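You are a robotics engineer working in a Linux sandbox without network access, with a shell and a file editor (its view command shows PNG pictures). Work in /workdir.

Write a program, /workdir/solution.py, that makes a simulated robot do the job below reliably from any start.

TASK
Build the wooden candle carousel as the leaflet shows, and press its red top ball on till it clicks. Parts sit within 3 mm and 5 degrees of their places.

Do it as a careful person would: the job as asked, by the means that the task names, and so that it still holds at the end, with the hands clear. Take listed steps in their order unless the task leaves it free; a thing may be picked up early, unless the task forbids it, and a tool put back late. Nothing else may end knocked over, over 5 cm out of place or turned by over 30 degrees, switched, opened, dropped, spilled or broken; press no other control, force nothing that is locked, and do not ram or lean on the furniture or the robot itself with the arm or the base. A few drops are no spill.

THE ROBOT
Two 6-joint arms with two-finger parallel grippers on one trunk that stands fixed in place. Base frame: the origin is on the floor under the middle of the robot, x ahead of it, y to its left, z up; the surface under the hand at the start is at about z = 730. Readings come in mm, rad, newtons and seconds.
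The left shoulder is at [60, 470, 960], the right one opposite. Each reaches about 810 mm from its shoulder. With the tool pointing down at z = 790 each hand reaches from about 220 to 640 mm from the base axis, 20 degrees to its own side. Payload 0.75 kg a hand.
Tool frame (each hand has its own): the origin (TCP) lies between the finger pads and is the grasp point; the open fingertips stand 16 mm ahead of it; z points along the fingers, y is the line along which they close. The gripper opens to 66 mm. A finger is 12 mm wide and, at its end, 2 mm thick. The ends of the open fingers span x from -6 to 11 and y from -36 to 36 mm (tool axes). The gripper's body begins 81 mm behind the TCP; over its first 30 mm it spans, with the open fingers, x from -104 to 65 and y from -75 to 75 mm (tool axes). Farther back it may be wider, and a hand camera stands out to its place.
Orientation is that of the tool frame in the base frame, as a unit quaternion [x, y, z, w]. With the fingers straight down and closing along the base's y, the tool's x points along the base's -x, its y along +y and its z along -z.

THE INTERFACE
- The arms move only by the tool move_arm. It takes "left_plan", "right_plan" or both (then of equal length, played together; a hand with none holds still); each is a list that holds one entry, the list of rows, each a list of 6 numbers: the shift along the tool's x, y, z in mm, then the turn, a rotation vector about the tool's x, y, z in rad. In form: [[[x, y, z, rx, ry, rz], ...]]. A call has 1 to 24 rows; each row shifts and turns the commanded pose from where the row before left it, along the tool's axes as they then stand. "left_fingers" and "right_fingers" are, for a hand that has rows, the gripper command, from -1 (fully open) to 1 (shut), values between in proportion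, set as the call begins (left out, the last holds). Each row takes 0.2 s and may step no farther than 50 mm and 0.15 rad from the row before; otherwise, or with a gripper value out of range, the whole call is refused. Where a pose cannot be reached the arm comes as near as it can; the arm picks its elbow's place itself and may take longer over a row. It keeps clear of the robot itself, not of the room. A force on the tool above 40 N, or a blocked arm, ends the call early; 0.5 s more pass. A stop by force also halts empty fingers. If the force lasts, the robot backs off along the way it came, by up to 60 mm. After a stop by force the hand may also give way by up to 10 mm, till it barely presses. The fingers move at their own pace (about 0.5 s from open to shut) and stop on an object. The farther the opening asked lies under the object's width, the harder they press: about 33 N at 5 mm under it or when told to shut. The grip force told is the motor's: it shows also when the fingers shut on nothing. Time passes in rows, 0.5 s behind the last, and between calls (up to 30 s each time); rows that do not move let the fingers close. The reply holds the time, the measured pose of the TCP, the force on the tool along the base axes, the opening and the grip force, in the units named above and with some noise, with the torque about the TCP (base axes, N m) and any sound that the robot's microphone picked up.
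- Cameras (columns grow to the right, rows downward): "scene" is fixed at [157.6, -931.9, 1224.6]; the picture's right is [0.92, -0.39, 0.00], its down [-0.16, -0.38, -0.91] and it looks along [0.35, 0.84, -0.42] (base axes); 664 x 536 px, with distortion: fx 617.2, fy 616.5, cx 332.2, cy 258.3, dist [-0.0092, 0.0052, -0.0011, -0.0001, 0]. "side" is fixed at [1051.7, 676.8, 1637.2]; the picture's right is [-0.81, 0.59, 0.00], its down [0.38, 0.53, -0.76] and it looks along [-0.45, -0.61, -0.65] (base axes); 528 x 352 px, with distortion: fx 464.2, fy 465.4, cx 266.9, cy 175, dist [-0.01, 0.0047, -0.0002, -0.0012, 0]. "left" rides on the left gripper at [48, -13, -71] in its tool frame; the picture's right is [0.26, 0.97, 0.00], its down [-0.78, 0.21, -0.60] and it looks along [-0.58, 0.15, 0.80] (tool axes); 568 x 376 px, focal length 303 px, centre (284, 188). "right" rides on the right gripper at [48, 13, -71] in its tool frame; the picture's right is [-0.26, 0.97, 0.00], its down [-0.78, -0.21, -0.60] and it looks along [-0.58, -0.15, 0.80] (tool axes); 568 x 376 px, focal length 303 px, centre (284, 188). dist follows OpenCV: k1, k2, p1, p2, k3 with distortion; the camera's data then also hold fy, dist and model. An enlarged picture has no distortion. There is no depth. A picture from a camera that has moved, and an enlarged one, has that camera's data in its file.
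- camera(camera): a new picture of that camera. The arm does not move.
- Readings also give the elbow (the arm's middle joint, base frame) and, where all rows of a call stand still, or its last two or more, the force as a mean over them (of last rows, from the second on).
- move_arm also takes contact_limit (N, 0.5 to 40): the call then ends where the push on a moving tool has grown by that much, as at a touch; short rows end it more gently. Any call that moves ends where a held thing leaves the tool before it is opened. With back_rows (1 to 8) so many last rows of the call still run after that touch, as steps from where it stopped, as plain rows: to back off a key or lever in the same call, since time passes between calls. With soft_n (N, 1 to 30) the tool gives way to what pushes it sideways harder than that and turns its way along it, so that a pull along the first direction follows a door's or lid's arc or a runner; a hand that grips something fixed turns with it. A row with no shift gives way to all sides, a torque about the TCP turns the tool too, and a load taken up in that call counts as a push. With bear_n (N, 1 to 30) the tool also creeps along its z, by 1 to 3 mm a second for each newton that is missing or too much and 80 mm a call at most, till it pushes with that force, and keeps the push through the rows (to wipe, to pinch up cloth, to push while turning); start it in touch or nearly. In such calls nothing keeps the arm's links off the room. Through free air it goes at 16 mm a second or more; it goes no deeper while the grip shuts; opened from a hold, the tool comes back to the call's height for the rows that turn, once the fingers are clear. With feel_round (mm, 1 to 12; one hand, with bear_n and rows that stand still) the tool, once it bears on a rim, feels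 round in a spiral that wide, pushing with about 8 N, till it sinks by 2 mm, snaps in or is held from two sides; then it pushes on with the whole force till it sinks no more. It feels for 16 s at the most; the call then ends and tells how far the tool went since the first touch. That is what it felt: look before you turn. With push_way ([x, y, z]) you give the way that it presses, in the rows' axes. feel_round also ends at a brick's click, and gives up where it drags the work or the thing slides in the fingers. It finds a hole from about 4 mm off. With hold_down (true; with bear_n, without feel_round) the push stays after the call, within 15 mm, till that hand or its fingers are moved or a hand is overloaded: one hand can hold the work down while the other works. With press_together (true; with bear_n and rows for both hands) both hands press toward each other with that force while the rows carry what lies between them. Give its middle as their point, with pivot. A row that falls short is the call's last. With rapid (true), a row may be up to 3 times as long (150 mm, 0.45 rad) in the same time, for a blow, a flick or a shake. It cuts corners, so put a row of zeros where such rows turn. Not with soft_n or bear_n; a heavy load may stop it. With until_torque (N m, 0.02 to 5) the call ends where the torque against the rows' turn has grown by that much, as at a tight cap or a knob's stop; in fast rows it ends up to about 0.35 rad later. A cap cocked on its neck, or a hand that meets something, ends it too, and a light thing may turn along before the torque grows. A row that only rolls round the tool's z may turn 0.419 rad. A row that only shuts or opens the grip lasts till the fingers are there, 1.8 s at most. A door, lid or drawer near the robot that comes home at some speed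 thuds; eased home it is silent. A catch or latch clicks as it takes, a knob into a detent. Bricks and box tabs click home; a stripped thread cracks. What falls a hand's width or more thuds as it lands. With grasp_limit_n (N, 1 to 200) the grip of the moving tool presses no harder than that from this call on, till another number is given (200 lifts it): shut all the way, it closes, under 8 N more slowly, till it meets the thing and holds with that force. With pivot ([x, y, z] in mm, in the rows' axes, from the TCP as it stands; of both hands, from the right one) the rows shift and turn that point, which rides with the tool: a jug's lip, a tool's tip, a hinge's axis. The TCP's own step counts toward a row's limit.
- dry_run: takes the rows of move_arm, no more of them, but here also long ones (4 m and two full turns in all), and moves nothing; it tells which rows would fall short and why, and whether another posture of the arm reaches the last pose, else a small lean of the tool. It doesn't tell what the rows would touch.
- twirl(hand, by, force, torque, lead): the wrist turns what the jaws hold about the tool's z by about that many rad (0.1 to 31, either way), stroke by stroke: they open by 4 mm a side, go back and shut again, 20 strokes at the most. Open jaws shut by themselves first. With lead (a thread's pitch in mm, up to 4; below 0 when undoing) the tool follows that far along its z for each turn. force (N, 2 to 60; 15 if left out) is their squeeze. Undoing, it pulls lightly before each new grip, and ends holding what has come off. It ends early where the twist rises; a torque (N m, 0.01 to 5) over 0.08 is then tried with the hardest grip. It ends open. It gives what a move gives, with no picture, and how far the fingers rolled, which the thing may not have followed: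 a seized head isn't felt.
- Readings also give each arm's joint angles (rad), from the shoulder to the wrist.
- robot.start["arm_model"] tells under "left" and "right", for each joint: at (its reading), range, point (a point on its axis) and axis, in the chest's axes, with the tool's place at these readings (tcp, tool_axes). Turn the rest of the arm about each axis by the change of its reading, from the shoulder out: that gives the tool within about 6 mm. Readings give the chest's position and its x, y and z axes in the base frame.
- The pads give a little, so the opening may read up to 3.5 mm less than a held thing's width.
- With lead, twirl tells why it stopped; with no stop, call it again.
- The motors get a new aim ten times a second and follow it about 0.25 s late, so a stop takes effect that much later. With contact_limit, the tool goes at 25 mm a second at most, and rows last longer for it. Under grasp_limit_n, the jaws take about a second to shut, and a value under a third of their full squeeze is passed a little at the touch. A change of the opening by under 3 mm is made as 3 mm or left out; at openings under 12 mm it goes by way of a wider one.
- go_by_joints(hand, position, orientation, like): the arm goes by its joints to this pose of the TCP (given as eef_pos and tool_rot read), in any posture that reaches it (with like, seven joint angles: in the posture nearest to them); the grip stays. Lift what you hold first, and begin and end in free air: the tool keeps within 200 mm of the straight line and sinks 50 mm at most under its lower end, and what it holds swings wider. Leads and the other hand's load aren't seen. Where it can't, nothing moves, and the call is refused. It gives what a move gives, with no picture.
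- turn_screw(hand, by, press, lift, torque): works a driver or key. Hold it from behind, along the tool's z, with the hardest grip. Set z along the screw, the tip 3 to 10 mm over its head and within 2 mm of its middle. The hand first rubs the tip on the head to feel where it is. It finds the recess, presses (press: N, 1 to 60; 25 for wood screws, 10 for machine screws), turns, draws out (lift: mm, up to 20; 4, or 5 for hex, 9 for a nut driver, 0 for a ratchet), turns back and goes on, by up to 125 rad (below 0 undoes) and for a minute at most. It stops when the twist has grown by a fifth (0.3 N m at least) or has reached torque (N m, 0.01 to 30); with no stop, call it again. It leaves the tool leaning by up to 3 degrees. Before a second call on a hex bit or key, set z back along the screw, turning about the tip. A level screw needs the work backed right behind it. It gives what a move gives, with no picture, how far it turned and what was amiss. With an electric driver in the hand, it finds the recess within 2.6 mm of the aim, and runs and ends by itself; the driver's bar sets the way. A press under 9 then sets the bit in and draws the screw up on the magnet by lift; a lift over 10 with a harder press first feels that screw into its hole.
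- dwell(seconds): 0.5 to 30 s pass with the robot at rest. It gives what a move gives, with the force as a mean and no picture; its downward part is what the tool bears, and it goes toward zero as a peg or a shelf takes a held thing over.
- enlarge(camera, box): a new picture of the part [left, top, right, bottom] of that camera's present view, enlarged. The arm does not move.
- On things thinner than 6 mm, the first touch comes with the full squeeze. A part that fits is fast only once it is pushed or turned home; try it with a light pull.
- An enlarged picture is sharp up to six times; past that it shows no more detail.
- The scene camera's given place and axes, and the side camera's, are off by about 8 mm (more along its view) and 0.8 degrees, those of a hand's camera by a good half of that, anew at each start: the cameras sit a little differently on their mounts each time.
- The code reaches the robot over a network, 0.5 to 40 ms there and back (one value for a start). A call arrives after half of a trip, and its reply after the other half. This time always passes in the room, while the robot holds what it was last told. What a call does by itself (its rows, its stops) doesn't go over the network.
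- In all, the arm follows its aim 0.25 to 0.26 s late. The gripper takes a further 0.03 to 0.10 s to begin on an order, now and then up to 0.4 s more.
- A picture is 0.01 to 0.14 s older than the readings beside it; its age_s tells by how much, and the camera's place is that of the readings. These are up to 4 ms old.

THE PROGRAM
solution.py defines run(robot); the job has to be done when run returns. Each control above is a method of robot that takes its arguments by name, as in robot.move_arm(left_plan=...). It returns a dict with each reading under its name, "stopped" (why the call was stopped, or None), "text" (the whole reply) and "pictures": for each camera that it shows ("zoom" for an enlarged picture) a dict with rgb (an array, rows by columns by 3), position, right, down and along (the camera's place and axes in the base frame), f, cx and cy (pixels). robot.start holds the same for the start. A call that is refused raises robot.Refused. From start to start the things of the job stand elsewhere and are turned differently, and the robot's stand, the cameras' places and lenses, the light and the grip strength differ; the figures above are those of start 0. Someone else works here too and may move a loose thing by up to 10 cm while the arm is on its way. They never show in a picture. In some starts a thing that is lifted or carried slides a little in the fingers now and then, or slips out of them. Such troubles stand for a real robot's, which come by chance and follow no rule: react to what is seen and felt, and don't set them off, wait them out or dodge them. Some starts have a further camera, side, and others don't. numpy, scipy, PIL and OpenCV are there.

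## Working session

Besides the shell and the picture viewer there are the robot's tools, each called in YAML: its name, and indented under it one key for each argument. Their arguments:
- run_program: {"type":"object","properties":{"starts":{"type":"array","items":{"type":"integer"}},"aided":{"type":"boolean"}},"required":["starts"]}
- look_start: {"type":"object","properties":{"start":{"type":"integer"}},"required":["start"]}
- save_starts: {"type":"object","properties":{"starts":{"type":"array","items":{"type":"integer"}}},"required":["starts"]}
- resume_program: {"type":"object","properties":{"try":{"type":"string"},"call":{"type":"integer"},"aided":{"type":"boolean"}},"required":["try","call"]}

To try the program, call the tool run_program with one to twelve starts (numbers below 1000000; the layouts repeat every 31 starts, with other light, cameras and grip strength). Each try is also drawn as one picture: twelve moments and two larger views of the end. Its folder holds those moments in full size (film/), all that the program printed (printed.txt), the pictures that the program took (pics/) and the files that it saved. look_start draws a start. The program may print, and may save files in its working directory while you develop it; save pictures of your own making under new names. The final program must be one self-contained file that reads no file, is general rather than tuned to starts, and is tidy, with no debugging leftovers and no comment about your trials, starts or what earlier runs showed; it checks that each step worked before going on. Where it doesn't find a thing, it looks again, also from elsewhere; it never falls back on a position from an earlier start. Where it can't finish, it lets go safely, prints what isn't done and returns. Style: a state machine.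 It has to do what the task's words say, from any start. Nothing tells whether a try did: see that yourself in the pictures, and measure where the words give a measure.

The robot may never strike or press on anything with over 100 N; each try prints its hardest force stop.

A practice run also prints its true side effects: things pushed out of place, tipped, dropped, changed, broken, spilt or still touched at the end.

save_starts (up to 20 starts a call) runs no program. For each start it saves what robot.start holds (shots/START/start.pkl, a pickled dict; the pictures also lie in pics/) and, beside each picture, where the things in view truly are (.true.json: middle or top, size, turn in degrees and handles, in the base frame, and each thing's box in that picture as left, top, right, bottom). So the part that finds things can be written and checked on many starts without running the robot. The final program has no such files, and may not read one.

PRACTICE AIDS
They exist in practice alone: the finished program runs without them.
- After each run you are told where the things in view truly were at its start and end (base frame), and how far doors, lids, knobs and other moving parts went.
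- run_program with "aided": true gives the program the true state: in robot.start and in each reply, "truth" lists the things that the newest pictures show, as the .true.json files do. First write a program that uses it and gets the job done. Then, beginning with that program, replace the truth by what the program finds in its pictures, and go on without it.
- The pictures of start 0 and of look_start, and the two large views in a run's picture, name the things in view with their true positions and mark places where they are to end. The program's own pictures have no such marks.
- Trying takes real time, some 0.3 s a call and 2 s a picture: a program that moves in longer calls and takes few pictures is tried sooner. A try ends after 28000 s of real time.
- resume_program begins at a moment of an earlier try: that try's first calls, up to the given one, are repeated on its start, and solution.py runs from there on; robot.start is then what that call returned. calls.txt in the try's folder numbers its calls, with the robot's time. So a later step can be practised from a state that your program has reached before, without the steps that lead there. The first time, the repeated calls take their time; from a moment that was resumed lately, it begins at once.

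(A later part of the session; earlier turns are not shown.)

View /workdir/runs/031_start17/film.png

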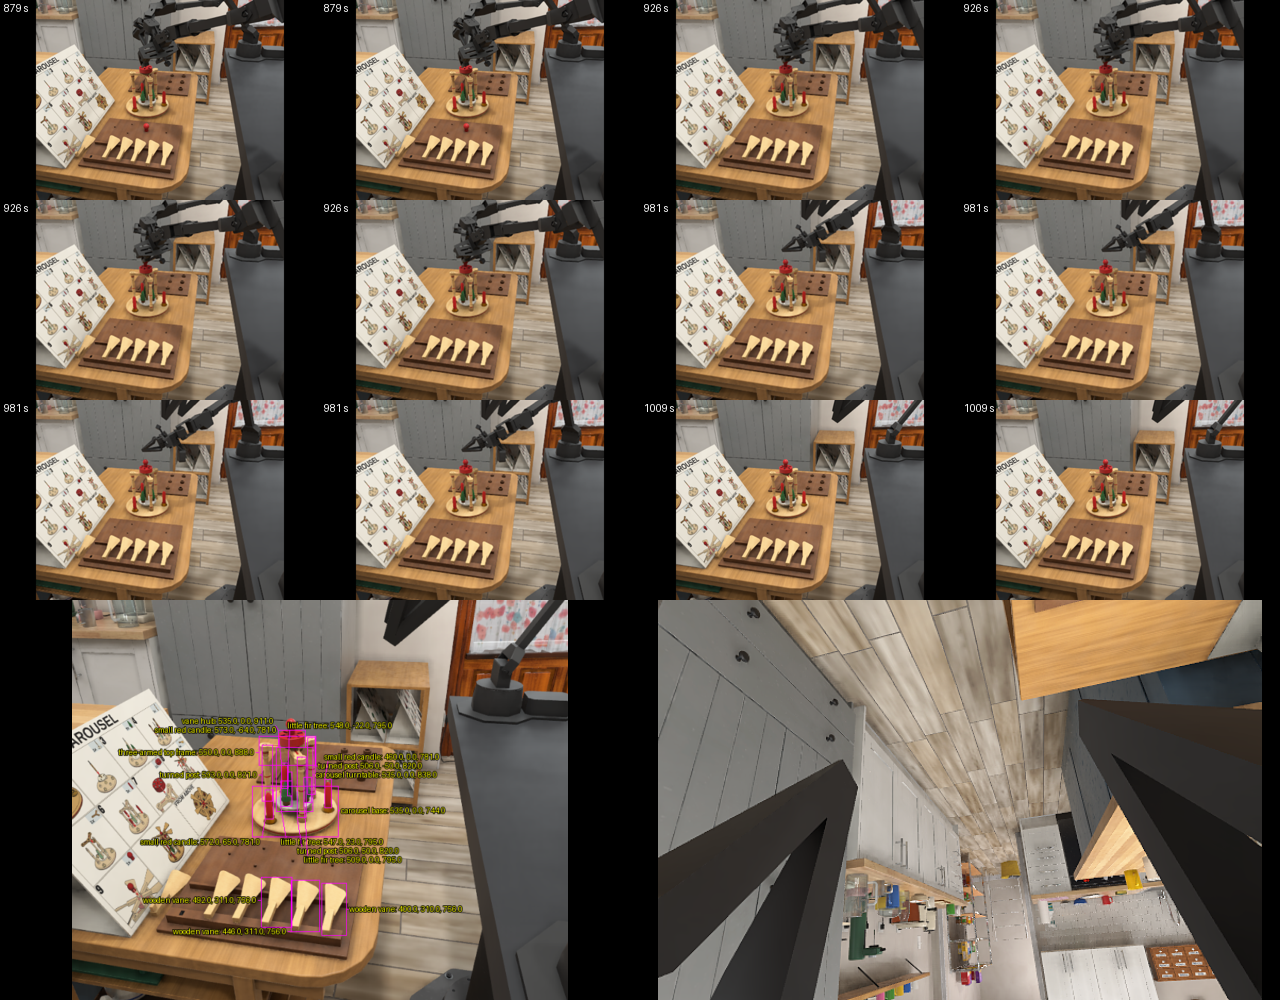

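```bash
cd /workdir && cat dev/k_job.py dev/j_skill.py
```

```text
# ---------------------------------------------------------------- the job

# Rounds of places to look at, beside the base and for the left hand; the right hand takes their mirror images.
OUTLOOKS = [[(-20, 180, 0), (90, 300, 0), (-110, 300, 0), (60, 60, 0)],
            [(-170, 120, 0), (-60, 430, 0), (150, 150, 0), (-40, 30, 0)],
            [(-170, 380, 0), (120, 430, 0), (200, 20, 0), (0, 250, 0)]]
ASKEW = {"post": 2.2 * DEG, "ball": 2.2 * DEG, None: 4 * DEG}      # before these steps, and at the end, the rotors are set straight
PATIENCE = 7                  # setbacks in a row, and turns of a rotor, before it stops trying


class Job:
    """The state machine: each state does its step, checks it, and names the next state."""

    def __init__(self, robot):
        self.room, self.state = Room(robot), "survey"
        self.plan = None                               # what the next state is to carry out
        self.setback = None                            # the latest thing that went wrong
        self.setbacks = self.turns = self.best = 0     # counted since the work last got further than ever
        self.spurned = []                              # poses of the tool from which a grasp has failed
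        self.inspected = False

    def run(self):
        while self.state:
            checkpoint(self)  #dev
            try:
                self.state = getattr(self, self.state)()
            except (Setback, self.room.robot.Refused) as setback:
                note("SETBACK", setback)  #dev
                self.setback, self.setbacks = setback, self.setbacks + 1
                self.state = "recover" if self.setbacks <= PATIENCE and self.room.furniture else "give_up"

    def open_places(self):
        return [place for place in PLACES if all(part.place is not place for part in self.room.parts)]

    def take_stock(self):
        """Tells anew, from their poses, which parts sit in their places."""
        room = self.room
        for part in room.parts:
            part.place = None
        for place in PLACES:
            for part in room.parts:
                if part.name == place.kind and room.built(place.host) and room.sits(part, place):
                    part.place = place
                    break

    def look_from_above(self, outlooks):
        room, views = self.room, []
        for arm, side in zip(room.arms, (1, -1)):
            for x, y, z in outlooks:
                views += room.overlook(arm, apply(room.base.T, [x, side * y, z]))
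            room.travel(arm, REST, OPEN)
        return views

    # ---- states

    def survey(self):
        """Finds where the cameras, the base and the trays are."""
        room = self.room
        for arm in room.arms:
            room.find_mount(arm)
            arm.follow(np.linspace(arm.q, REST, 10))
        room.find_base(room.fixed[0])
        for camera in room.fixed[1:]:
            room.place_camera(camera)
        room.place_furniture(room.fixed_survey())
        return "search"

    def search(self):
        """Looks the table over, and from further places as long as a part is missing."""
        room, latest = self.room, []
        for arm in room.arms:
            room.travel(arm, REST, OPEN)
        room.follow_base()
        fixed = room.fixed_survey()
        Search(room, fixed).check_holders()
        for outlooks in OUTLOOKS:
            earlier, latest = latest, self.look_from_above(outlooks)
            search = Search(room, fixed + earlier + latest)
            search.review()
            missing = search.run()
            note("missing", missing)  #dev
            if not missing:
                break
        self.take_stock()
        return "choose"

    def choose(self):
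        """Picks the next step of the leaflet, and the way to do it."""
        room, places = self.room, self.open_places()
        kind = places[0].kind if places else None
        if len(PLACES) - len(places) > self.best:
            self.best, self.setbacks, self.turns, self.spurned = len(PLACES) - len(places), 0, 0, []
        if kind is None and not room.clicked:
            return "press"
        for rotor in room.built("hub") + room.built("turntable"):
            if abs(room.askew(rotor)) > ASKEW.get(kind, np.inf) and self.plan_turn(rotor, -room.askew(rotor)):
                return "turn"
        if kind is None:
            return "finish" if self.inspected else "inspect"
        self.inspected = False
        loose = [part for part in room.parts if part.name == kind and not part.place]
        if not loose:
            raise Setback(f"a {kind} is not to be found")
        cost, self.plan, angle = Planner(room, kind, self.turns < PATIENCE).best_pick(loose, self.spurned)
        note("plan", kind, cost, self.plan and self.plan.arm.hand, self.plan and tilt_of(self.plan), angle / DEG)  #dev
        if self.plan is None:
            raise Setback(f"no way to take the {kind}")
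        return "turn" if angle and self.plan_turn(room.built(places[0].host)[0], angle) else "fetch"

    def plan_turn(self, rotor, angle):
        angle, hold = best_stroke(self.room, rotor, angle) if self.turns < PATIENCE else (0, None)
        if hold is not None:
            self.plan, self.turns = (rotor, angle, hold), self.turns + 1
        return hold is not None

    def turn(self):
        turn_rotor(self.room, *self.plan)
        self.inspected = False
        return "choose"

    def fetch(self):
        self.spurned.append(self.plan.tool)
        grasp(self.room, self.plan)
        lift(self.room, self.plan)
        return "carry"

    def carry(self):
        """Decides where the held part goes next, now that it is seen how it lies in the hand."""
        room = self.room
        arm = next(arm for arm in room.arms if arm.held)
        planner = Planner(room, arm.held.name)
        cost, place, turned = planner.best_seat(arm)
        _, hold, posture, onward = planner.best_handover([(0, arm.hold)], min(cost, DETOUR_COST))
        note("carry", cost, _, hold and tilt_of(onward))  #dev
        if hold is not None:
            self.plan = hold, posture, onward
            return "hand_over"
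        if cost > DETOUR_COST:
            return "put_aside"
        self.plan = Fitting(room, arm, place, turned)
        return "fit"

    def hand_over(self):
        hand_over(self.room, *self.plan)
        return "carry"

    def fit(self):
        self.plan.run()
        self.plan.leave()
        return "choose"

    def press(self):
        press_ball(self.room, self.room.built("ball")[0])
        self.inspected = False
        return "choose"

    def put_aside(self):
        """Lays down what is held, to take it anew."""
        for arm in self.room.arms:
            if arm.hold:
                kind = arm.held.name
                lay_down(self.room, arm.hold)
                raise Setback(f"the {kind} had to be laid down")

    def recover(self):
        """Gets the hands free after a setback, and finds out what they still hold."""
        room = self.room
        reply = room.robot.dwell(seconds=0.5)
        for arm in room.arms:
            arm.read(reply)
            if arm.hold and arm.width < arm.hold.width - 6:
                room.parts.remove(arm.held)
                arm.hold = None
        if isinstance(self.setback, Stopped):
            self.setback.arm.retreat()
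        for arm in sorted(room.arms, key=lambda arm: arm.hold is not None):
            room.come_clear(arm)
        for arm in room.arms:
            if arm.hold:
                if self.setbacks % 3 == 0:
                    return "put_aside"
                room.follow_base()
                Look(room, [arm], arm.held, arm.held.middle).fit_held(arm)
                return "carry"
        return "search"

    def inspect(self):
        """Looks the finished carousel over."""
        room = self.room
        views = self.look_from_above([(0, 30, 150), (0, 30, 60)])
        Search(room, views + [room.shoot(camera, apply(room.base.T, 100 * Z), 130) for camera in room.fixed]).review()
        self.take_stock()
        self.inspected = True
        if self.open_places():
            raise Setback(f"a {self.open_places()[0].kind} does not sit in its place")
        return "choose"

    def finish(self):
        for arm in self.room.arms:
            self.room.travel(arm, REST, OPEN)
        print("The carousel is built, and its top ball has clicked on.")

    def give_up(self):
        """Lets go of what is held, clears the hands and tells what is left to do."""
        room = self.room
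        for arm in room.arms:
            for step in (lambda: arm.hold and lay_down(room, arm.hold), lambda: room.come_clear(arm), lambda: room.travel(arm, REST)):
                try:
                    room.furniture and step()
                except (Setback, room.robot.Refused) as setback:
                    print("Could not clear the", arm.hand, "hand:", setback)
        print(f"Stopped, as {self.setback}. Not built in:", ", ".join(place.kind for place in self.open_places()))


def run(robot):
    Job(robot).run()


# ---------------------------------------------------------------- looking closely

SWINGS = [(0, 0.25), (0.4, 0), (0, 0.5), (0.9, 0), (1.5, 0)]       # of a held part: between the pads, and about its own x


class Look:
    """Pictures of a part and a spot by it from the fixed cameras and some hands, and what they tell."""

    def __init__(self, room, arms, part, spot):
        self.room, self.part, self.bodies = room, part, room.bodies()
        self.others = [body for body in self.bodies if body is not part and all(body is not arm.held for arm in room.arms)]
        radius = part.shape.radius + np.linalg.norm(part.middle - spot) / 3 + 25
        self.views, self.cameras = room.fixed_views((2 * part.middle + spot) / 3, radius, apply(part.T, part.shape.skin[::5]), [part])
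        self.wide, self.hands = list(self.views), {arm: arm.camera() for arm in arms}
        for arm, prior in self.hands.items():
            wide = room.shoot(prior.body)
            hunt([wide], self.others, prior, self.bodies, 800)
            refine([wide], self.others, [prior], self.bodies, (8, 4))
            if arm.held is part:
                part.T = prior.body.T @ inv(arm.mount) @ arm.grip
            self.views += [wide] + [room.shoot(prior.body, spot, 45)] * bool(room.framed(prior.body, spot))
            self.wide.append(wide)
            self.cameras.append(prior)

    def work_priors(self):
        """How far the built-in things may have stirred, each with what sits fast on it."""
        room = self.room
        hosts = [host for host in room.built("turntable") + room.built("hub") if host is not self.part]
        riders = {host: [part for part in room.fast_on(host) if part is not self.part] for host in [room.base] + hosts}
        return ([Prior(room.base, FLAT, 0.015 * UPRIGHT, riders=riders[room.base])]
                + [Prior(host, [1, 1, 0.5], [0.01, 0.01, 0.06], host.p, riders=riders[host]) for host in hosts])

    def fit(self, *priors):
        """Fits the part within the first of its priors that serves, and all else with it; tells whether it is there."""
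        part, best, work = self.part, (-1, None, None), self.work_priors()
        for prior in work[1:]:
            if agreement(self.views, prior.group, self.bodies)[0] < 0.8:
                rocked = Prior(prior.body, 1, [0.06, 0.06, 0.15], prior.about, riders=prior.group[1:])
                hunt(self.wide, prior.group, rocked, self.bodies, 1600)
                refine(self.views, prior.group, [rocked], self.bodies, (10, 5))
        for prior in priors:
            hunt(self.wide, prior.group, prior, self.bodies, 1600)
            refine(self.views, prior.group, [prior], self.bodies, (10, 5))
            best = max(best, (agreement(self.views, prior.group, self.bodies)[0], part.T, prior), key=first)
            if best[0] > SURE:
                break
        prior = best[2]
        prior.put(best[1])
        refine(self.views, self.others + [part], self.cameras + self.work_priors() + [prior], self.bodies, (8, 4, 3))
        looked(self)  #dev
        if agreement(self.views, [part], self.bodies)[0] < FOUND:
            return False
        if self.belied([self.room.base]):
            raise Setback("the base is no longer where it was")
        for arm, camera in self.hands.items():
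            arm.sighted(camera)
            if arm.held is part:
                arm.hold.T = inv(part.T) @ arm.tool
        return True

    def fit_held(self, arm):
        """Finds the part where it now lies between the fingers, also if it has slid or swung there."""
        part, before = self.part, self.part.T
        tool = before @ arm.hold.T
        pad, axes = apply(tool, arm.hold.pad), tool[:3, :3]
        priors = [Prior(part, [2, 1.5, 2], [0.025, 0.06, 0.025], pad, axes)]
        for swung, rolled in [(0, 0)] + [(side * a, side * b) for a, b in SWINGS for side in (-1, 1)]:
            part.T = nudged(before, np.r_[0, 0, 0, swung * axes[:, 1] + rolled * before[:3, 0]], pad)
            priors.append(Prior(part, [7, 2, 7], [0.06, 0.2, 0.06], pad, axes))
        part.T = before
        if not self.fit(*priors):
            raise Setback(f"the {part.name} is not in the {arm.hand} hand as it should be")

    def right_way_up(self, arm):
        right_way_up(self.views, self.part, self.bodies)
        arm.hold.T = inv(self.part.T) @ arm.tool

    def raised(self, tray, spot):
        """Whether a tray has been drawn up from the table at a spot. If it has only slid, that is noted."""
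        before, group = tray.T, [tray] + self.room.lying_on(tray)
        flat = agreement(self.wide, group, self.bodies)[0]
        if flat > 0.78 or abs(apply(inv(before), spot))[:2].max() > 150:
            return False
        prior = Prior(tray, [2, 2, 1], [0.035, 0.035, 0.01], tray.p + 130 * unit((tray.p - spot) * FLAT), riders=group[1:])
        hunt(self.wide, group, prior, self.bodies, 2400)
        refine(self.wide, group, [prior], self.bodies, (10, 5))
        step = step_between(before, tray.T, spot) * (agreement(self.wide, group, self.bodies)[0] > flat + 0.08)
        note("raised?", flat, agreement(self.wide, group, self.bodies)[0], step[:3].round(1))  #dev
        prior.put(nudged(before, step * [1, 1, 0, 0, 0, 1], spot))
        return step[2] > 3.5

    def belied(self, bodies):
        """Those of the bodies that the pictures should show well, and do not."""
        found = [(body, *agreement(self.wide, [body], self.bodies)) for body in bodies]
        return [body for body, share, length in found if share < GONE and length > body.shape.radius * 2 + 100]


def watch(room, arm, spot, points, tools):
    """Takes a hand to where its camera sees the points by a spot, clear of the other at work. Tells if it could."""
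    worker = room.other(arm)
    busy = np.vstack([np.c_[worker.points(q, OPEN / 2), RADII] for q in worker.solve(np.array(tools))])
    q, eyes, cost = room.viewpoints(arm, spot + 8 * Z, [150, 200, 270], [10, 25, 40, 55])
    camera = Body(arm.hand, None, arm.tool @ arm.mount)
    if angle_between(spot - camera.p, camera.T[:3, :3] @ SIGHT) < 0.2:
        q, eyes, cost = np.vstack([q, arm.q]), np.vstack([eyes, camera.p]), np.r_[cost, -0.5]
    across = unit((eyes - spot)[:, :2]) @ unit(((tools[0] @ worker.mount)[:3, 3] - spot)[:2])
    cost += np.linalg.norm(eyes - spot, axis=1) / 200 + 0.6 * across ** 2 + 0.15 * abs(q - arm.q).max(1)
    order = np.argsort(cost)[:400]
    space = Space(room, arm)
    space.spheres = busy[np.isfinite(busy).all(1)]
    order = order[space.clearance(q[order], arm.width) > 18]
    bodies = [body for body in room.bodies() if body is not worker.held]
    seen = {}
    for k in order:
        eye = tuple(eyes[k].round())
        if eye not in seen:
            seen[eye] = room.in_sight(eyes[k], points, busy[:len(RADII)], bodies)
        cost[k] += 4 * (1 - seen[eye])
    for k in order[np.argsort(cost[order])][:5]:
        try:
            if np.any(q[k] != arm.q):
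                room.travel(arm, q[k])
            return True
        except Blocked:
            continue
    return False


# ---------------------------------------------------------------- handling

def approach(room, hold):
    """Brings the open fingers round a part that lies, sits or is held out, steering by the cameras."""
    arm, part, other = hold.arm, hold.part, room.other(hold.arm)
    passed = other.held is part
    room.bodies()
    room.travel(arm, arm.solve(hold.tool @ pose(-STAND_OFF * Z)), hold.opened, alone=not passed)
    look = Look(room, [arm, other] if passed else [arm], part, apply(hold.tool, hold.pad))
    if passed:
        look.fit_held(other)
    elif not look.fit(Prior(part, 1.5, 0.02), Prior(part, [5, 5, 2], 0.08)):
        raise Setback(f"the {part.name} is no longer where it was")
    pad = apply(hold.tool, hold.pad)
    arm.reach(hold.tool @ pose(-18 * Z), pad - 18 * hold.tool[:3, 2], 2.5)
    arm.reach(hold.tool, pad, 1.2)
    note("at grasp", miss(arm.tool, hold.tool, pad))  #dev


def grasp(room, hold):
    approach(room, hold)
    hold.arm.fingers(0, 4)
    note("width", hold.arm.width, "of", hold.width)  #dev
    if not hold.width - 5 < hold.arm.width < hold.width + 2.5:
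        let_go(room, hold)
        raise Setback(f"the {hold.arm.hand} hand missed the {hold.part.name}")


def let_go(room, hold):
    """Opens a hand and draws it back from a part."""
    arm = hold.arm
    room.bodies()
    arm.hold = None
    arm.fingers(hold.opened, 3)
    arm.glide(arm.tool @ pose(-STAND_OFF * Z), 8.0)


def lift(room, hold):
    """Raises a grasped part out of where it lay, and sees that it has come alone and how it hangs in the hand.

    A vane is rocked on the way out, as its peg binds in the rack when it is drawn the least bit askew."""
    arm, part, start = hold.arm, hold.part, hold.arm.tool
    arm.hold, part.place = hold, None
    spot, share = part.p, np.linspace(0, 1, 25)[1:]
    if part.name == "vane" and part.up[2] > 0.99:
        rocking = np.c_[1.8 * np.sin(8 * np.pi * share), 0.8 * np.minimum(2 * share, 1), 1.2 * np.sin(6 * np.pi * share)] * DEG
        arm.follow(arm.solve(nudged(start, np.c_[np.outer(15 * share, Z), rocking @ part.T[:3, :3].T], spot - 5 * Z)), 0.9, False)
    else:
        arm.glide(shifted(start, 15 * Z), 4.0)
    look = Look(room, [arm], part, part.middle + 15 * Z)
    if any(look.raised(room.furniture[tray], spot) for tray in TRAYS):
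        arm.glide(start, 4.0, free=False)
        let_go(room, hold)
        raise Setback(f"the {part.name} sticks in its holder")
    look.fit_held(arm)
    look.right_way_up(arm)
    arm.glide(shifted(arm.tool, (LIFT - 15) * Z), 10.0)


def hand_over(room, hold, posture, onward):
    """Passes a part from one hand to the other."""
    room.travel(hold.arm, posture, alone=True)
    grasp(room, onward)
    onward.arm.hold = onward
    let_go(room, hold)
    look = Look(room, room.arms, hold.part, hold.part.middle)
    look.fit_held(onward.arm)
    look.right_way_up(onward.arm)


def lay_down(room, hold):
    """Lays a held part on a tray."""
    arm, part, tool = hold.arm, hold.part, best_lay(room, hold)
    room.travel(arm, arm.solve(shifted(tool, LIFT * Z)), alone=True)
    room.bodies()
    Look(room, [arm], part, part.middle).fit(Prior(part, 2, 0.05))
    tool = shifted(arm.tool, (room.floor(part.middle[None])[0] + 1.5 - apply(part.T, part.shape.skin)[:, 2].min()) * Z)
    arm.glide(tool, 4.0, free=False)
    let_go(room, hold)


def turn_rotor(room, rotor, angle, hold):
    """Turns the turntable or the hub. A vane is only cradled, so that the hand cannot lift it from its slot."""
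    arm, sweep = hold.arm, angle
    if hold.part.name == "vane":
        approach(room, hold)
        arm.fingers(hold.width + 2.5, 3)
        sweep += np.sign(angle) * 1.25 / np.linalg.norm((apply(arm.tool, hold.pad) - rotor.p)[:2])
    else:
        grasp(room, hold)
    steps = np.outer(np.linspace(0, sweep, 25)[1:], np.r_[0, 0, 0, Z])
    arm.follow(arm.solve(nudged(arm.tool, steps, rotor.p)), 6.0)
    room.spin(rotor, angle)
    let_go(room, hold)
    riders = room.fast_on(rotor)
    if not Look(room, [arm], rotor, rotor.middle).fit(*(Prior(rotor, 1.5, [0.03, 0.03, spread], rotor.p, riders=riders) for spread in (0.1, 0.35))):
        raise Setback(f"the {rotor.name} is not turned as it should be")
    note("EV turned", angle / DEG, [room.askew(r) / DEG for r in room.built("turntable") + room.built("hub")])  #dev


def press_ball(room, ball):
    """Presses on the ball from above, ever harder, till it clicks."""
    arm, rest = best_press(room, ball)
    room.travel(arm, arm.solve(shifted(rest @ pose(-25 * Z), 15 * Z)), PARTED, alone=True)
    before = ball.middle
    if not Look(room, [arm], ball, ball.middle).fit(Prior(ball, 1.5, 0.04)):
        raise Setback("the ball is no longer where it was")
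    rest, top = shifted(rest, ball.middle - before), apply(ball.T, 31 * Z)
    arm.reach(shifted(rest, 8 * Z), top + 8 * Z, 2.0)
    arm.reach(shifted(rest, 2.5 * Z), top + 2.5 * Z, 1.0)
    for force in (3, 7, 11, 15, 19, 23, 27, 31):
        if not room.clicked and np.linalg.norm(apply(arm.tool @ inv(rest), top) - top) < 6:
            arm.push(-force * Z, top)
            note("press", force, miss(arm.tool, rest, top))  #dev
    arm.glide(shifted(arm.tool, 25 * Z), 6.0)
    if not room.clicked:
        raise Setback("the ball does not click")


FEET = {"frame": polar(SOCKET_RING, THIRDS), "vane": np.array([[-5.0, 0, -11], [5, 0, -11]])}     # what has to find a hole
PUSHES = {"tree": [], "vane": [2, 4], "ball": [2, 4]}                                           # what it is given where it sticks (N)


class Fitting:
    """Builds the part in a hand into a place, with the other hand looking on."""

    def __init__(self, room, arm, place, turned):
        self.room, self.arm, self.place, self.turned = room, arm, place, turned
        self.hold, self.part, self.eyes = arm.hold, arm.held, [arm]
        self.feet = FEET.get(place.kind, np.zeros((1, 3)))
        self.pushes = list(PUSHES.get(place.kind, [3, 6, 12, 22]))
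        self.enough = 2.5 if place.kind in ("tree", "ball") else 1.0       # from this height it drops home

    def target(self, height):
        """The part's pose at a height over its place, upright even while what bears it rocks."""
        seat = self.room.seat(self.place) @ pose(height * Z) @ self.turned
        return pose(seat[:3, 3], swing(seat[:3, 2], Z) @ seat[:3, :3])

    def tool(self, height):
        return self.target(height) @ self.hold.T

    def foot(self, height):
        return apply(self.target(height), self.feet.mean(0))

    def misses(self):
        self.room.bodies()
        return apply(inv(self.room.seat(self.place) @ self.turned) @ self.part.T, self.feet) - self.feet

    @property
    def aside(self):
        return np.linalg.norm(self.misses()[:, :2], axis=1).max()

    @property
    def height(self):
        return self.misses()[:, 2].mean()

    @property
    def home(self):
        return self.height < self.enough and self.aside < 2

    def look(self):
        Look(self.room, self.eyes, self.part, self.foot(self.place.gates[-1])).fit_held(self.arm)
        note("  seen", miss(self.part.T, self.target(self.height), self.foot(self.height)), self.aside, self.height, "host tilt", angle_between(self.room.seat(self.place)[:3, 2], Z) / DEG)  #dev

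    def step(self, height, free):
        self.arm.edge(self.tool(height), self.foot(height), free)
        note("  step", height, self.aside, self.height)  #dev

    def arrive(self):
        room, arm, top = self.room, self.arm, self.place.depth + HOVER
        room.travel(arm, arm.solve(self.tool(top)), alone=True)
        mouth = self.foot(self.place.gates[-1])
        points = mouth + np.vstack([polar(7, SIXTHS, z) for z in (2, 10, 20)])
        tools = [self.tool(self.place.depth), self.tool(top), self.tool(0), self.tool(0) @ pose(-STAND_OFF * Z)]
        if watch(room, room.other(arm), mouth, points, tools):
            self.eyes = room.arms
        room.sounds.clear()

    def thread(self, gate):
        """Brings the part in line just over a gate; if it was seen close to that, goes on through."""
        near = self.height < gate + 7 and self.aside < 2
        for _ in range(6):
            if self.height > gate + 5.5:
                self.step(max(self.height - 8, gate + 3), True)
        for _ in range(4):
            if self.aside > 0.7:
                self.step(np.clip(self.height, gate + 2, gate + 4), self.height > gate + 1)
        for _ in range(3):
            if near and self.aside < 1.3 and self.height > gate - 3:
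                self.step(min(self.height - 2.5, gate - 3.5), False)

    def sink(self):
        """Lowers the threaded part, and pushes it where it sticks."""
        stalls = 0
        while stalls < 2 and self.height > self.enough and self.aside < 2.5:
            before = self.height
            self.step(max(before - 4, self.enough - 2), False)
            stalls += self.height > before - 0.7
        if self.pushes and not self.home and (stalls == 2 or self.height <= self.enough):
            note("push", self.pushes[0])  #dev
            self.arm.push(-self.pushes.pop(0) * Z, self.foot(self.height))

    def run(self):
        self.arrive()
        for _ in range(16):
            self.look()
            gates = [gate for gate in self.place.gates if gate < self.height + 2.5]
            if self.home:
                return
            if gates or self.aside > 2.5:
                self.thread(max(gates, default=self.place.gates[-1]))
            else:
                self.sink()
        raise Setback(f"the {self.part.name} does not go in")

    def leave(self):
        """Lets go, and checks that the part sits and that the rest has stayed."""
        room, part = self.room, self.part
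        let_go(room, self.hold)
        part.place = self.place
        look = Look(room, self.eyes, part, part.p)
        there = look.fit(Prior(part, 1.5, 0.04), Prior(part, 4, 0.15))
        note("built", miss(inv(room.seat(self.place) @ self.turned) @ part.T, np.eye(4), np.zeros(3)), there)  #dev
        if not there or not room.sits(part, self.place):
            raise Setback(f"the {part.name} does not sit in its place")
        for other in look.belied(room.riders(room.base)):
            raise Setback(f"a {other.name} is no longer where it was")
```

```bash
cd /workdir && cat dev/g_room.py dev/h_search.py
```

```text
# ---------------------------------------------------------------- the room

FINGERS = {side: finger_shape(side) for side in (-1, 1)}
FURNITURE = {"stand tray": (-20, -252, 0), "rack tray": (-20, 252, 0), "leaflet": (172, 191, 0)}   # beside the base
TRAYS = ("stand tray", "rack tray")
SIGHT = unit([0, -0.27, 1])          # the direction in a hand's camera that the fingers leave free
FLAT = np.array([1, 1, 1e-3])        # spreads of a thing that stands on the table: shifts, and turns
UPRIGHT = np.array([1e-4, 1e-4, 1])
ROTORS = {"turntable": 120 * DEG, "hub": 60 * DEG}      # what spins, and the turn that repeats it


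class Room:
    """What is known of the things and the cameras, and the looking that keeps it up to date."""

    def __init__(self, robot):
        self.robot, self.sounds = robot, []
        self.arms = [Arm(robot, hand, self.sounds) for hand in HANDS]
        self.lenses = robot.start["pictures"]
        self.fixed = [Body(name, None, picture_pose(picture)) for name, picture in self.lenses.items() if name not in HANDS]
        self.base, self.furniture, self.parts = None, {}, []

    @property
    def clicked(self):
        """Whether the ball was heard to click on, and not to pop off since."""
        return bool(self.sounds) and self.sounds[-1] != "pop"

    def other(self, arm):
        return self.arms[1 - self.arms.index(arm)]

    def bodies(self):
        """Everything known, with what is held placed by its hand."""
        for arm in self.arms:
            if arm.held is not None:
                arm.held.T = arm.tool @ arm.grip
        return [self.base, *self.furniture.values(), *self.parts]

    def built(self, kind):
        """The built-in things of a kind."""
        return [self.base] if kind == "base" else [part for part in self.parts if part.name == kind and part.place]

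    def riders(self, host):
        """The built-in parts that move with a thing."""
        direct = [part for part in self.parts if part.place and part.place.host == host.name]
        return direct + [rider for part in direct for rider in self.riders(part)]

    def fast_on(self, host):
        """The built-in parts that cannot turn apart from a thing."""
        return [part for part in self.parts if part.place and part.place.host == host.name and part.name not in ROTORS]

    def lying_on(self, tray):
        """The loose parts on a tray."""
        return [part for part in self.parts if not part.place and all(part is not arm.held for arm in self.arms)
                and np.all(abs(apply(inv(tray.T), part.middle))[:2] < [150, 130])]

    def spin(self, rotor, angle):
        """Notes that a rotor has turned."""
        Prior(rotor, 0, 0, riders=self.riders(rotor)).put(nudged(rotor.T, np.r_[0, 0, 0, angle * Z], rotor.p))

    def askew(self, rotor):
        """How far a rotor is turned from how the leaflet shows it."""
        return wrap(heading(inv(self.base.T) @ rotor.T) - ROTORS[rotor.name] / 2, ROTORS[rotor.name])

    def seat(self, place):
        """The pose of a part in this place."""
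        return self.built(place.host)[0].T @ place.T

    def sits(self, part, place):
        """Whether a part sits in a place. A vane droops in its slot, and the hub rocks under the vanes."""
        local = inv(self.seat(place)) @ part.T
        lean = {"vane": 7.5, "hub": 5.5}.get(part.name, 4.0) * DEG
        return np.linalg.norm(local[:3, 3]) < 2.6 and angle_between(local[:3, 2], Z) < lean

    def floor(self, points, margin=0.0):
        """The height of the table or the tray under each point."""
        height = np.full(len(points), TABLE)
        for name in TRAYS:
            local = abs(apply(inv(self.furniture[name].T), points))
            height[np.maximum(local[:, 0] - 150, local[:, 1] - 130) < margin + 1] += TRAY_TOP
        height[np.linalg.norm((points - self.base.p)[:, :2], axis=1) < 90] += BASE_TOP
        return height

    def travel(self, arm, goal, width=None, without=(), alone=False):
        """Takes an arm to a posture by a free way. If it is to be alone there, the other arm makes room."""
        other, opening = self.other(arm), max(arm.width, width or 0)
        if not np.all(np.isfinite(goal)):
            raise Blocked(f"the {arm.hand} arm cannot reach there")
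        if alone and (cdist(arm.points(goal, OPEN), other.points(other.q, OPEN)) - RADII - RADII[:, None]).min() < 45:
            self.travel(other, REST)
        arm.touch_up = np.eye(4)
        try:
            path = Space(self, arm, without).route(goal, opening)
        except Blocked:
            if not alone:
                raise
            self.travel(other, REST)
            path = Space(self, arm, without).route(goal, opening, 6.0)
        arm.follow(path, 44.0 if arm.held is None else 32.0, **({} if width is None else arm.opening(width)))

    def come_clear(self, arm):
        """Frees a hand that has stopped close to something: an empty one opens and backs off, a full one rises."""
        if arm.hold is None and Space(self, arm).clearance(arm.q, arm.width) < 4:
            arm.fingers(min(arm.width + 12, OPEN), 3)
            arm.glide(arm.tool @ pose(-30 * Z), 8.0)
        for _ in range(3):
            if arm.hold and Space(self, arm).clearance(arm.q, arm.width, apply(arm.grip, arm.held.shape.skin)) < 3:
                arm.glide(shifted(arm.tool, 20 * Z), 5.0)

    # ---- pictures

    def shoot(self, camera, middle=None, radius=None):
        """A view from a camera: all that it sees, or enlarged round a point."""
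        lens = self.lenses[camera.name]
        at = half = np.array(lens["rgb"].shape[1::-1]) / 2
        if middle is not None:
            local = apply(inv(camera.T), middle)
            whole, half = 2 * half, half * np.clip(lens["f"] * radius / local[2] / half[1], 1 / 6, 1)
            at = np.clip([lens["cx"], lens["cy"]] + lens["f"] * local[:2] / local[2], half, whole - half)
        box = np.r_[at - half, at + half].round().astype(int).tolist()
        picture = self.robot.enlarge(camera=camera.name, box=box)["pictures"]["zoom"]
        return View(picture, camera, np.vstack([arm.spheres() for arm in self.arms]))

    def framed(self, camera, point):
        lens, local = self.lenses[camera.name], apply(inv(camera.T), point)
        return np.all(abs(lens["f"] * local[:2]) < np.multiply([lens["cx"], lens["cy"]], local[2]))

    def in_sight(self, eye, points, spheres, bodies):
        """The share of the points that no sphere and no body hides from an eye."""
        rays, to = points - eye, spheres[:, :3] - eye
        along = np.clip(rays @ to.T / np.sum(rays ** 2, 1)[:, None], 0, 1)
        apart = np.linalg.norm(along[..., None] * rays[:, None] - to, axis=2) - spheres[:, 3]
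        hidden = (apart[:, np.linalg.norm(to, axis=1) > 25] < 1).any(1)
        for body in bodies:
            back = inv(body.T)
            hidden |= body.shape.hides(apply(back, eye), apply(back, points), 1.0)
        return 1 - hidden.mean()

    def fixed_views(self, middle, radius, points, without=()):
        """Enlarged views, and priors, from those fixed cameras that can see enough of the points."""
        spheres = np.vstack([arm.spheres() for arm in self.arms])
        bodies = [b for b in self.bodies() if b not in without]
        views, priors = [], []
        for fixed in self.fixed:
            if self.framed(fixed, middle) and self.in_sight(fixed.p, points, spheres, bodies) > 0.4:
                camera = Body(fixed.name, None, fixed.T)
                views.append(self.shoot(camera, middle, radius))
                priors.append(Prior(camera, 0.4, 0.002, self.base.p))
        return views, priors

    def viewpoints(self, arm, target, distances, elevations):
        """Postures in which the arm's camera looks at a target; with the eye's place and the strain of each."""
        distance, elevation, azimuth, roll = grid(distances, np.multiply(elevations, DEG), np.arange(24) * 15 * DEG, np.arange(8) * 45 * DEG)
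        eyes = target + polar(distance * np.cos(elevation), azimuth, distance * np.sin(elevation))
        R = axis_turn(2, azimuth) @ axis_turn(1, -np.pi / 2 - elevation) @ axis_turn(2, roll) @ swing(SIGHT, Z)
        q = arm.solve(pose(eyes, R) @ inv(arm.mount))
        strain = arm.strain(q)
        keep = np.isfinite(strain)
        return q[keep], eyes[keep], strain[keep]

    # ---- getting to know the room

    def find_mount(self, arm):
        """Finds where a hand's camera sits, from the outlines of the fingers."""
        camera = Body(arm.hand, None, arm.mount)
        prior = Prior(camera, 4.5, 0.008)
        for width in (OPEN, 24, OPEN):
            if abs(arm.width - width) > 2:
                arm.fingers(width, 3)
            view = View(self.robot.camera(camera=arm.hand)["pictures"][arm.hand], camera)
            fingers = [Body("finger", shape, pose(side * arm.width / 2 * Y)) for side, shape in FINGERS.items()]
            if camera.spread is None:
                hunt([view], fingers, prior, fingers, 3000)
            refine([view], fingers, [prior], fingers, (10, 6, 3))
            prior = Prior(camera, 0, 0)
            prior.root = np.linalg.cholesky(camera.spread * 2)
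        arm.mount = camera.T
        return agreement([view], fingers, fingers)[0]

    def find_base(self, camera):
        """Finds the base, the trays and the leaflet with a fixed camera, and tells how well they agree."""
        guess = np.array([480, -70, TABLE])
        self.base = Body("base", SHAPES["base"], pose(guess))
        self.furniture = {name: Body(name, SHAPES[name], pose(guess + at)) for name, at in FURNITURE.items()}
        bodies, given = self.bodies(), camera.T.copy()
        wide = self.shoot(camera)
        hunt([wide], bodies, Prior(camera, [70, 90, 4], [0.005, 0.005, 0.04], guess), draws=8000)
        hunt([wide], [self.base], Prior(camera, [10, 10, 2], [0.003, 0.003, 0.03], guess))
        fit = self.place_camera(camera)
        step, about = step_between(camera.T, given, camera.p) * [1, 1, 0, 0, 0, 1], camera.p
        for body in [camera] + bodies:
            body.T = nudged(body.T, step, about)
        return fit

    def place_camera(self, camera):
        """Fits a fixed camera to the base, and tells how well it agrees."""
        close, bodies = self.shoot(camera, self.base.middle, 125), self.bodies()
        for shift, tilt in (([12, 12, 45], 0.016), ([2, 2, 25], 0.016)):
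            prior = Prior(camera, shift, tilt, self.base.p, camera.T[:3, :3])
            hunt([close], [self.base], prior, bodies, 4000)
            refine([close], [self.base], [prior], bodies, (10, 5, 3))
        return agreement([close], [self.base], bodies)[0]

    def follow_base(self):
        """Finds the base again, with all that is built on it, if it has been moved."""
        views, bodies = [self.shoot(camera, self.base.middle, 260) for camera in self.fixed], self.bodies()
        work = [self.base, *self.riders(self.base)]
        before, best = self.base.T, (agreement(views, work, bodies)[0], self.base.T)
        for angle in np.array([0, -25, 25, -50, 50]) * DEG:
            if best[0] < SURE:
                Prior(self.base, 0, 0, riders=work[1:]).put(before @ spin(angle))
                for shift, tilt in ((55, 0.12), (6, 0.05)):
                    prior = Prior(self.base, shift * FLAT, tilt * UPRIGHT, riders=work[1:])
                    hunt(views, work, prior, bodies, 4000)
                refine(views, work, [prior], bodies)
                best = max(best, (agreement(views, work, bodies)[0], self.base.T), key=first)
        Prior(self.base, 0, 0, riders=work[1:]).put(best[1])

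    def fixed_survey(self):
        """Views of the whole table from the fixed cameras."""
        return [self.shoot(camera, apply(self.base.T, [20, y, 40]), 210) for camera in self.fixed for y in (-260, 0, 260)]

    def place_furniture(self, views):
        bodies = self.bodies()
        for body in self.furniture.values():
            hunt(views, [body], Prior(body, 9 * FLAT, 0.025 * UPRIGHT), bodies)
        self.adjust(views)

    def adjust(self, views):
        """Fits the cameras of the views, the furniture and the loose parts together."""
        bodies = self.bodies()
        priors = [Prior(camera, 3, 0.006, self.base.p) for camera in dict.fromkeys(view.camera for view in views)]
        priors += [Prior(body, 4, 0.015) if name == "leaflet" else Prior(body, 4 * FLAT, 0.015 * UPRIGHT)
                   for name, body in self.furniture.items()]
        refine(views, bodies, priors + [Prior(part, 1.5, 0.03) for part in self.parts], bodies, (6, 3, 3))

    def overlook(self, arm, target):
        """Takes a hand high over a place, in a new posture, and returns its views from there."""
        q, eyes, cost = self.viewpoints(arm, target, [300, 380], [50, 65, 80])
        cost += (eyes[:, 2] < 1020) * 10 + 0.1 * abs(q - arm.q).max(1)
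        for earlier in arm.outlooks:
            cost += 1.5 * np.exp(-np.sum(((q - earlier) / [0.5, 1, 1, 0.7, 1, 1.5]) ** 2, 1))
        space = Space(self, arm)
        for k in np.argsort(cost)[:200]:
            if arm.points(q[k], OPEN)[:, 2].min() > 945 and space.clearance(q[k], OPEN) > 15:
                self.travel(arm, q[k], OPEN)
                break
        arm.outlooks.append(arm.q)
        prior, bodies = arm.camera(), self.bodies()
        views = [self.shoot(prior.body), self.shoot(prior.body, target, 140)]
        hunt(views[:1], bodies, prior, bodies, 4000)
        refine(views, bodies, [prior], bodies, (8, 5, 3, 3))
        if agreement(views[:1], bodies, bodies)[0] < 0.4:
            return []
        arm.sighted(prior)
        return views


# ---------------------------------------------------------------- finding the parts

def stood(x, y, z, angle=0.0):
    return pose((x, y, z), axis_turn(2, angle))


# The holders on the trays, the larger of two like-coloured kinds first.
HOLDERS = {
    "turntable": ("stand tray", [stood(90, -75, 9, 60 * DEG)]),
    "post": ("stand tray", [stood(-45, y, 9.4) for y in (80, 0, -80)]),
    "frame": ("stand tray", [stood(62, 52, 16)]),
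    "vane": ("rack tray", [stood(x, 105, 24.6, -90 * DEG) for x in range(-115, 116, 46)]),
    "tree": ("rack tray", [stood(45, -100, 8), stood(45, -45, 8), stood(105, -72, 8)]),
    "hub": ("rack tray", [stood(-95, -72, 8, 30 * DEG)]),
    "candle": ("stand tray", [stood(-110, y, 8) for y in (80, 0, -80)]),
    "ball": ("rack tray", [stood(-20, -72, 8)]),
}
# A part's telling paint, the spot that shows it, the turns that repeat its shape, and where down is as it may lie.
LOOKS = {
    "turntable": (WHITE, (0, 0, 16), 3, [(0, 0, -1), (0.4, 0, -1), (1, 0, 0.22)]),
    "post": (PALE, (0, 0, 72), 0, [(1, 0, 0)]),
    "frame": (PALE, (0, 0, 6), 3, [(0, 0, -1), (0, 0, 1)]),
    "vane": (PALE, (68, 0, 5), 1, [(0, -0.2, 1), (0.15, 0.45, -0.9), (0.1, 0, -1), (0, 0.9, -0.4), (0, -1, 0.3)]),
    "tree": (GREEN, (0, 0, 28), 0, [(0, 0, -1), (1, 0, -0.6), (1, 0, 0.1)]),
    "hub": (RED, (0, 0, 11), 6, [(0, 0, -1), (0, 0, 1)]),
    "candle": (RED, (0, 0, 33), 0, [(0, 0, -1), (1, 0, 0)]),
    "ball": (RED, (0, 0, 18), 0, [(0, 0, -1), (1, 0, -0.2)]),
}


def lying(room, kind, point):
    """For each way in which a part may lie, its poses with its spot at a point, or as near over it as can be."""
    _, spot, repeats, downs = LOOKS[kind]
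    poses = []
    for down in downs:
        level = repeats != 1 and down[0] == 0
        headings = np.arange(0, 360 / (repeats or 360) if level else 360, 20) * DEG
        lowest = room.floor(point[None])[0] + ((SHAPES[kind].skin - spot) @ unit(down)).max()
        at = np.r_[point[:2], max(lowest, point[2] - 5)]
        poses.append(pose(at, axis_turn(2, headings) @ swing(unit(down), -Z)) @ pose(-np.array(spot)))
    return poses


def right_way_up(views, part, others):
    """A vane looks the same either way up but for its peg: turns it over if the pictures show the peg on the other side."""
    if part.name == "vane" and not part.place:
        ways = []
        for part.T in (part.T, part.T @ nudged(np.eye(4), np.r_[0, 0, 0, np.pi * X], 4.75 * Z)):
            share, length = agreement(views, [part], others)
            ways.append(((share - GONE) * length, part.T))
        part.T = max(ways, key=first)[1]


class Search:
    """Looks in a set of views for the parts whose places are not known."""

    def __init__(self, room, views):
        self.room, self.views = room, views

    def missing(self):
        return [kind for kind, (_, holders) in HOLDERS.items()
                for _ in range(len(holders) - sum(part.name == kind for part in self.room.parts))]

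    def check_holders(self):
        for kind, (tray, holders) in HOLDERS.items():
            for holder in holders:
                if kind in self.missing():
                    _, fit, part = self.try_poses(kind, [[self.room.furniture[tray].T @ holder]], 1.5, 0.02)
                    if fit > FOUND:
                        self.room.parts.append(part)

    def review(self):
        """Follows the known parts that have stirred, and forgets those that are gone from where they were."""
        room = self.room
        for rotor in room.built("turntable") + room.built("hub"):
            prior = Prior(rotor, 1, [0.03, 0.03, 0.4], rotor.p, riders=room.fast_on(rotor))
            views = self.best_views(rotor, room.bodies())
            if agreement(views, prior.group, room.bodies())[0] < SURE:
                hunt(views, prior.group, prior, room.bodies())
        room.adjust(self.views)
        for part in list(room.parts):
            near = self.near(part)
            views = self.best_views(part, near)
            right_way_up(views, part, near)
            share, length = agreement(views, [part], near)
            note("   review", part.name, share, length)  #dev
            if length > 150 and share < SURE and self.settle(part, views, near, 3, 0.1)[0] < FOUND:
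                room.parts.remove(part)

    def run(self):
        """Adds what it finds to the room, and returns the kinds that are still missing."""
        self.check_holders()
        for kind in self.missing():
            found = []
            for spot in self.spots(kind):
                worth, fit, part = self.try_poses(kind, lying(self.room, kind, spot), [6, 6, 4], 0.14)
                found += [(worth, part)] * int(fit > FOUND)
                if fit > SURE:
                    break
            if found:
                self.room.parts.append(max(found, key=first)[1])
        return self.missing()

    def near(self, part):
        return [body for body in self.room.bodies() if np.linalg.norm(body.middle - part.middle) < body.shape.radius + 200]

    def spots(self, kind):
        """The likeliest points over the table at which the views show a kind's paint and no known thing."""
        paint = LOOKS[kind][0]
        axes = np.arange(160, 860, 4.0), np.arange(-680, 560, 4.0), TABLE + np.arange(6, 60, 8.0)
        points = np.column_stack(grid(*axes))
        shown, seen = np.zeros((2, len(self.views), len(points)), np.float32)
        for k, view in enumerate(self.views):
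            row, col, seen[k] = view.cell(*view.project(points))
            shown[k] = view.paint(paint)[row, col] * seen[k]
        some = np.flatnonzero(shown.sum(0) > np.maximum(0.25 * seen.sum(0), 1.2))
        shown, seen = shown[:, some], seen[:, some] > 0
        for body in self.room.bodies():
            back = inv(body.T)
            local = apply(back, points[some])
            alike = (WOOD if paint == PALE else paint) in body.shape.edges[:, 14]
            for k, view in enumerate(self.views):
                eye, ray = apply(back, view.camera.p), local[seen[k]]
                seen[k, seen[k]] = ~body.shape.hides(eye, ray + alike * 300 * unit(ray - eye), 1.5)
        score = np.zeros(len(points))
        score[some] = ((shown * seen).sum(0) / (seen.sum(0) + 1.5)) ** 3
        score = cv2.GaussianBlur(score.reshape([len(axis) for axis in axes]), (0, 0), 2.0).ravel()
        chosen = []
        while score.max() > 0.02 and len(chosen) < 4:
            chosen.append(points[np.argmax(score)])
            score[np.linalg.norm(points - chosen[-1], axis=1) < 25] = 0
        return chosen

    def try_poses(self, kind, ways, shift, tilt):
        """Fits a new part from the poses of each way of lying, and returns the best: its worth, agreement and body."""
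        room, part = self.room, Body(kind, SHAPES[kind], ways[0][0])
        near = self.near(part)
        views, fits = self.best_views(part, near), []
        for poses in ways:
            ranked = []
            for part.T in poses:
                prior = Prior(part, shift, tilt, apply(part.T, LOOKS[kind][1]))
                ranked.append((hunt(views[:4], [part], prior, near, 240), part.T))
            for _, part.T in sorted(ranked, key=first, reverse=True)[:2]:
                fit, length = self.settle(part, views, near, np.multiply(shift, 0.5), tilt)
                fits.append(((fit - 0.35) * length, fit * min(length / 150, 1), part.T))
        worth, fit, part.T = max(fits, key=first)
        clash = any(body.shape.inside(apply(inv(body.T) @ part.T, part.shape.skin), 0.3).any(1).mean() > 0.3
                    for body in near if body in room.parts)
        return worth, fit * (not clash), part

    def best_views(self, part, near):
        """The sharpest view of a part from each camera that sees it, the best first."""
        best = {}
        for view in self.views:
            if view.covers(part):
                worth = Contour(view, part, near).span.sum()
                if worth > best.get(view.camera, (None, 30))[1]:
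                    best[view.camera] = view, worth
        return [view for view, _ in sorted(best.values(), key=lambda entry: -entry[1])][:6]

    @staticmethod
    def settle(part, views, near, shift, tilt):
        """Fits a part closely, also in its other turns about its axis, and tells how well it agrees."""
        repeats = LOOKS[part.name][2]
        hunt(views, [part], Prior(part, shift, tilt * 0.7), near, 600)
        refine(views, [part], [Prior(part, shift, tilt)], near, (5, 3))
        right_way_up(views, part, near)
        if repeats > 1:
            start, fits = part.T, []
            for angle in np.arange(0, 360 / repeats, 8) * DEG:
                part.T = start @ spin(angle)
                fits.append((agreement(views, [part], near)[0], angle))
            part.T = start @ spin(max(fits)[1])
            refine(views, [part], [Prior(part, 1, 0.05)], near, (5, 3))
        return agreement(views, [part], near)
```

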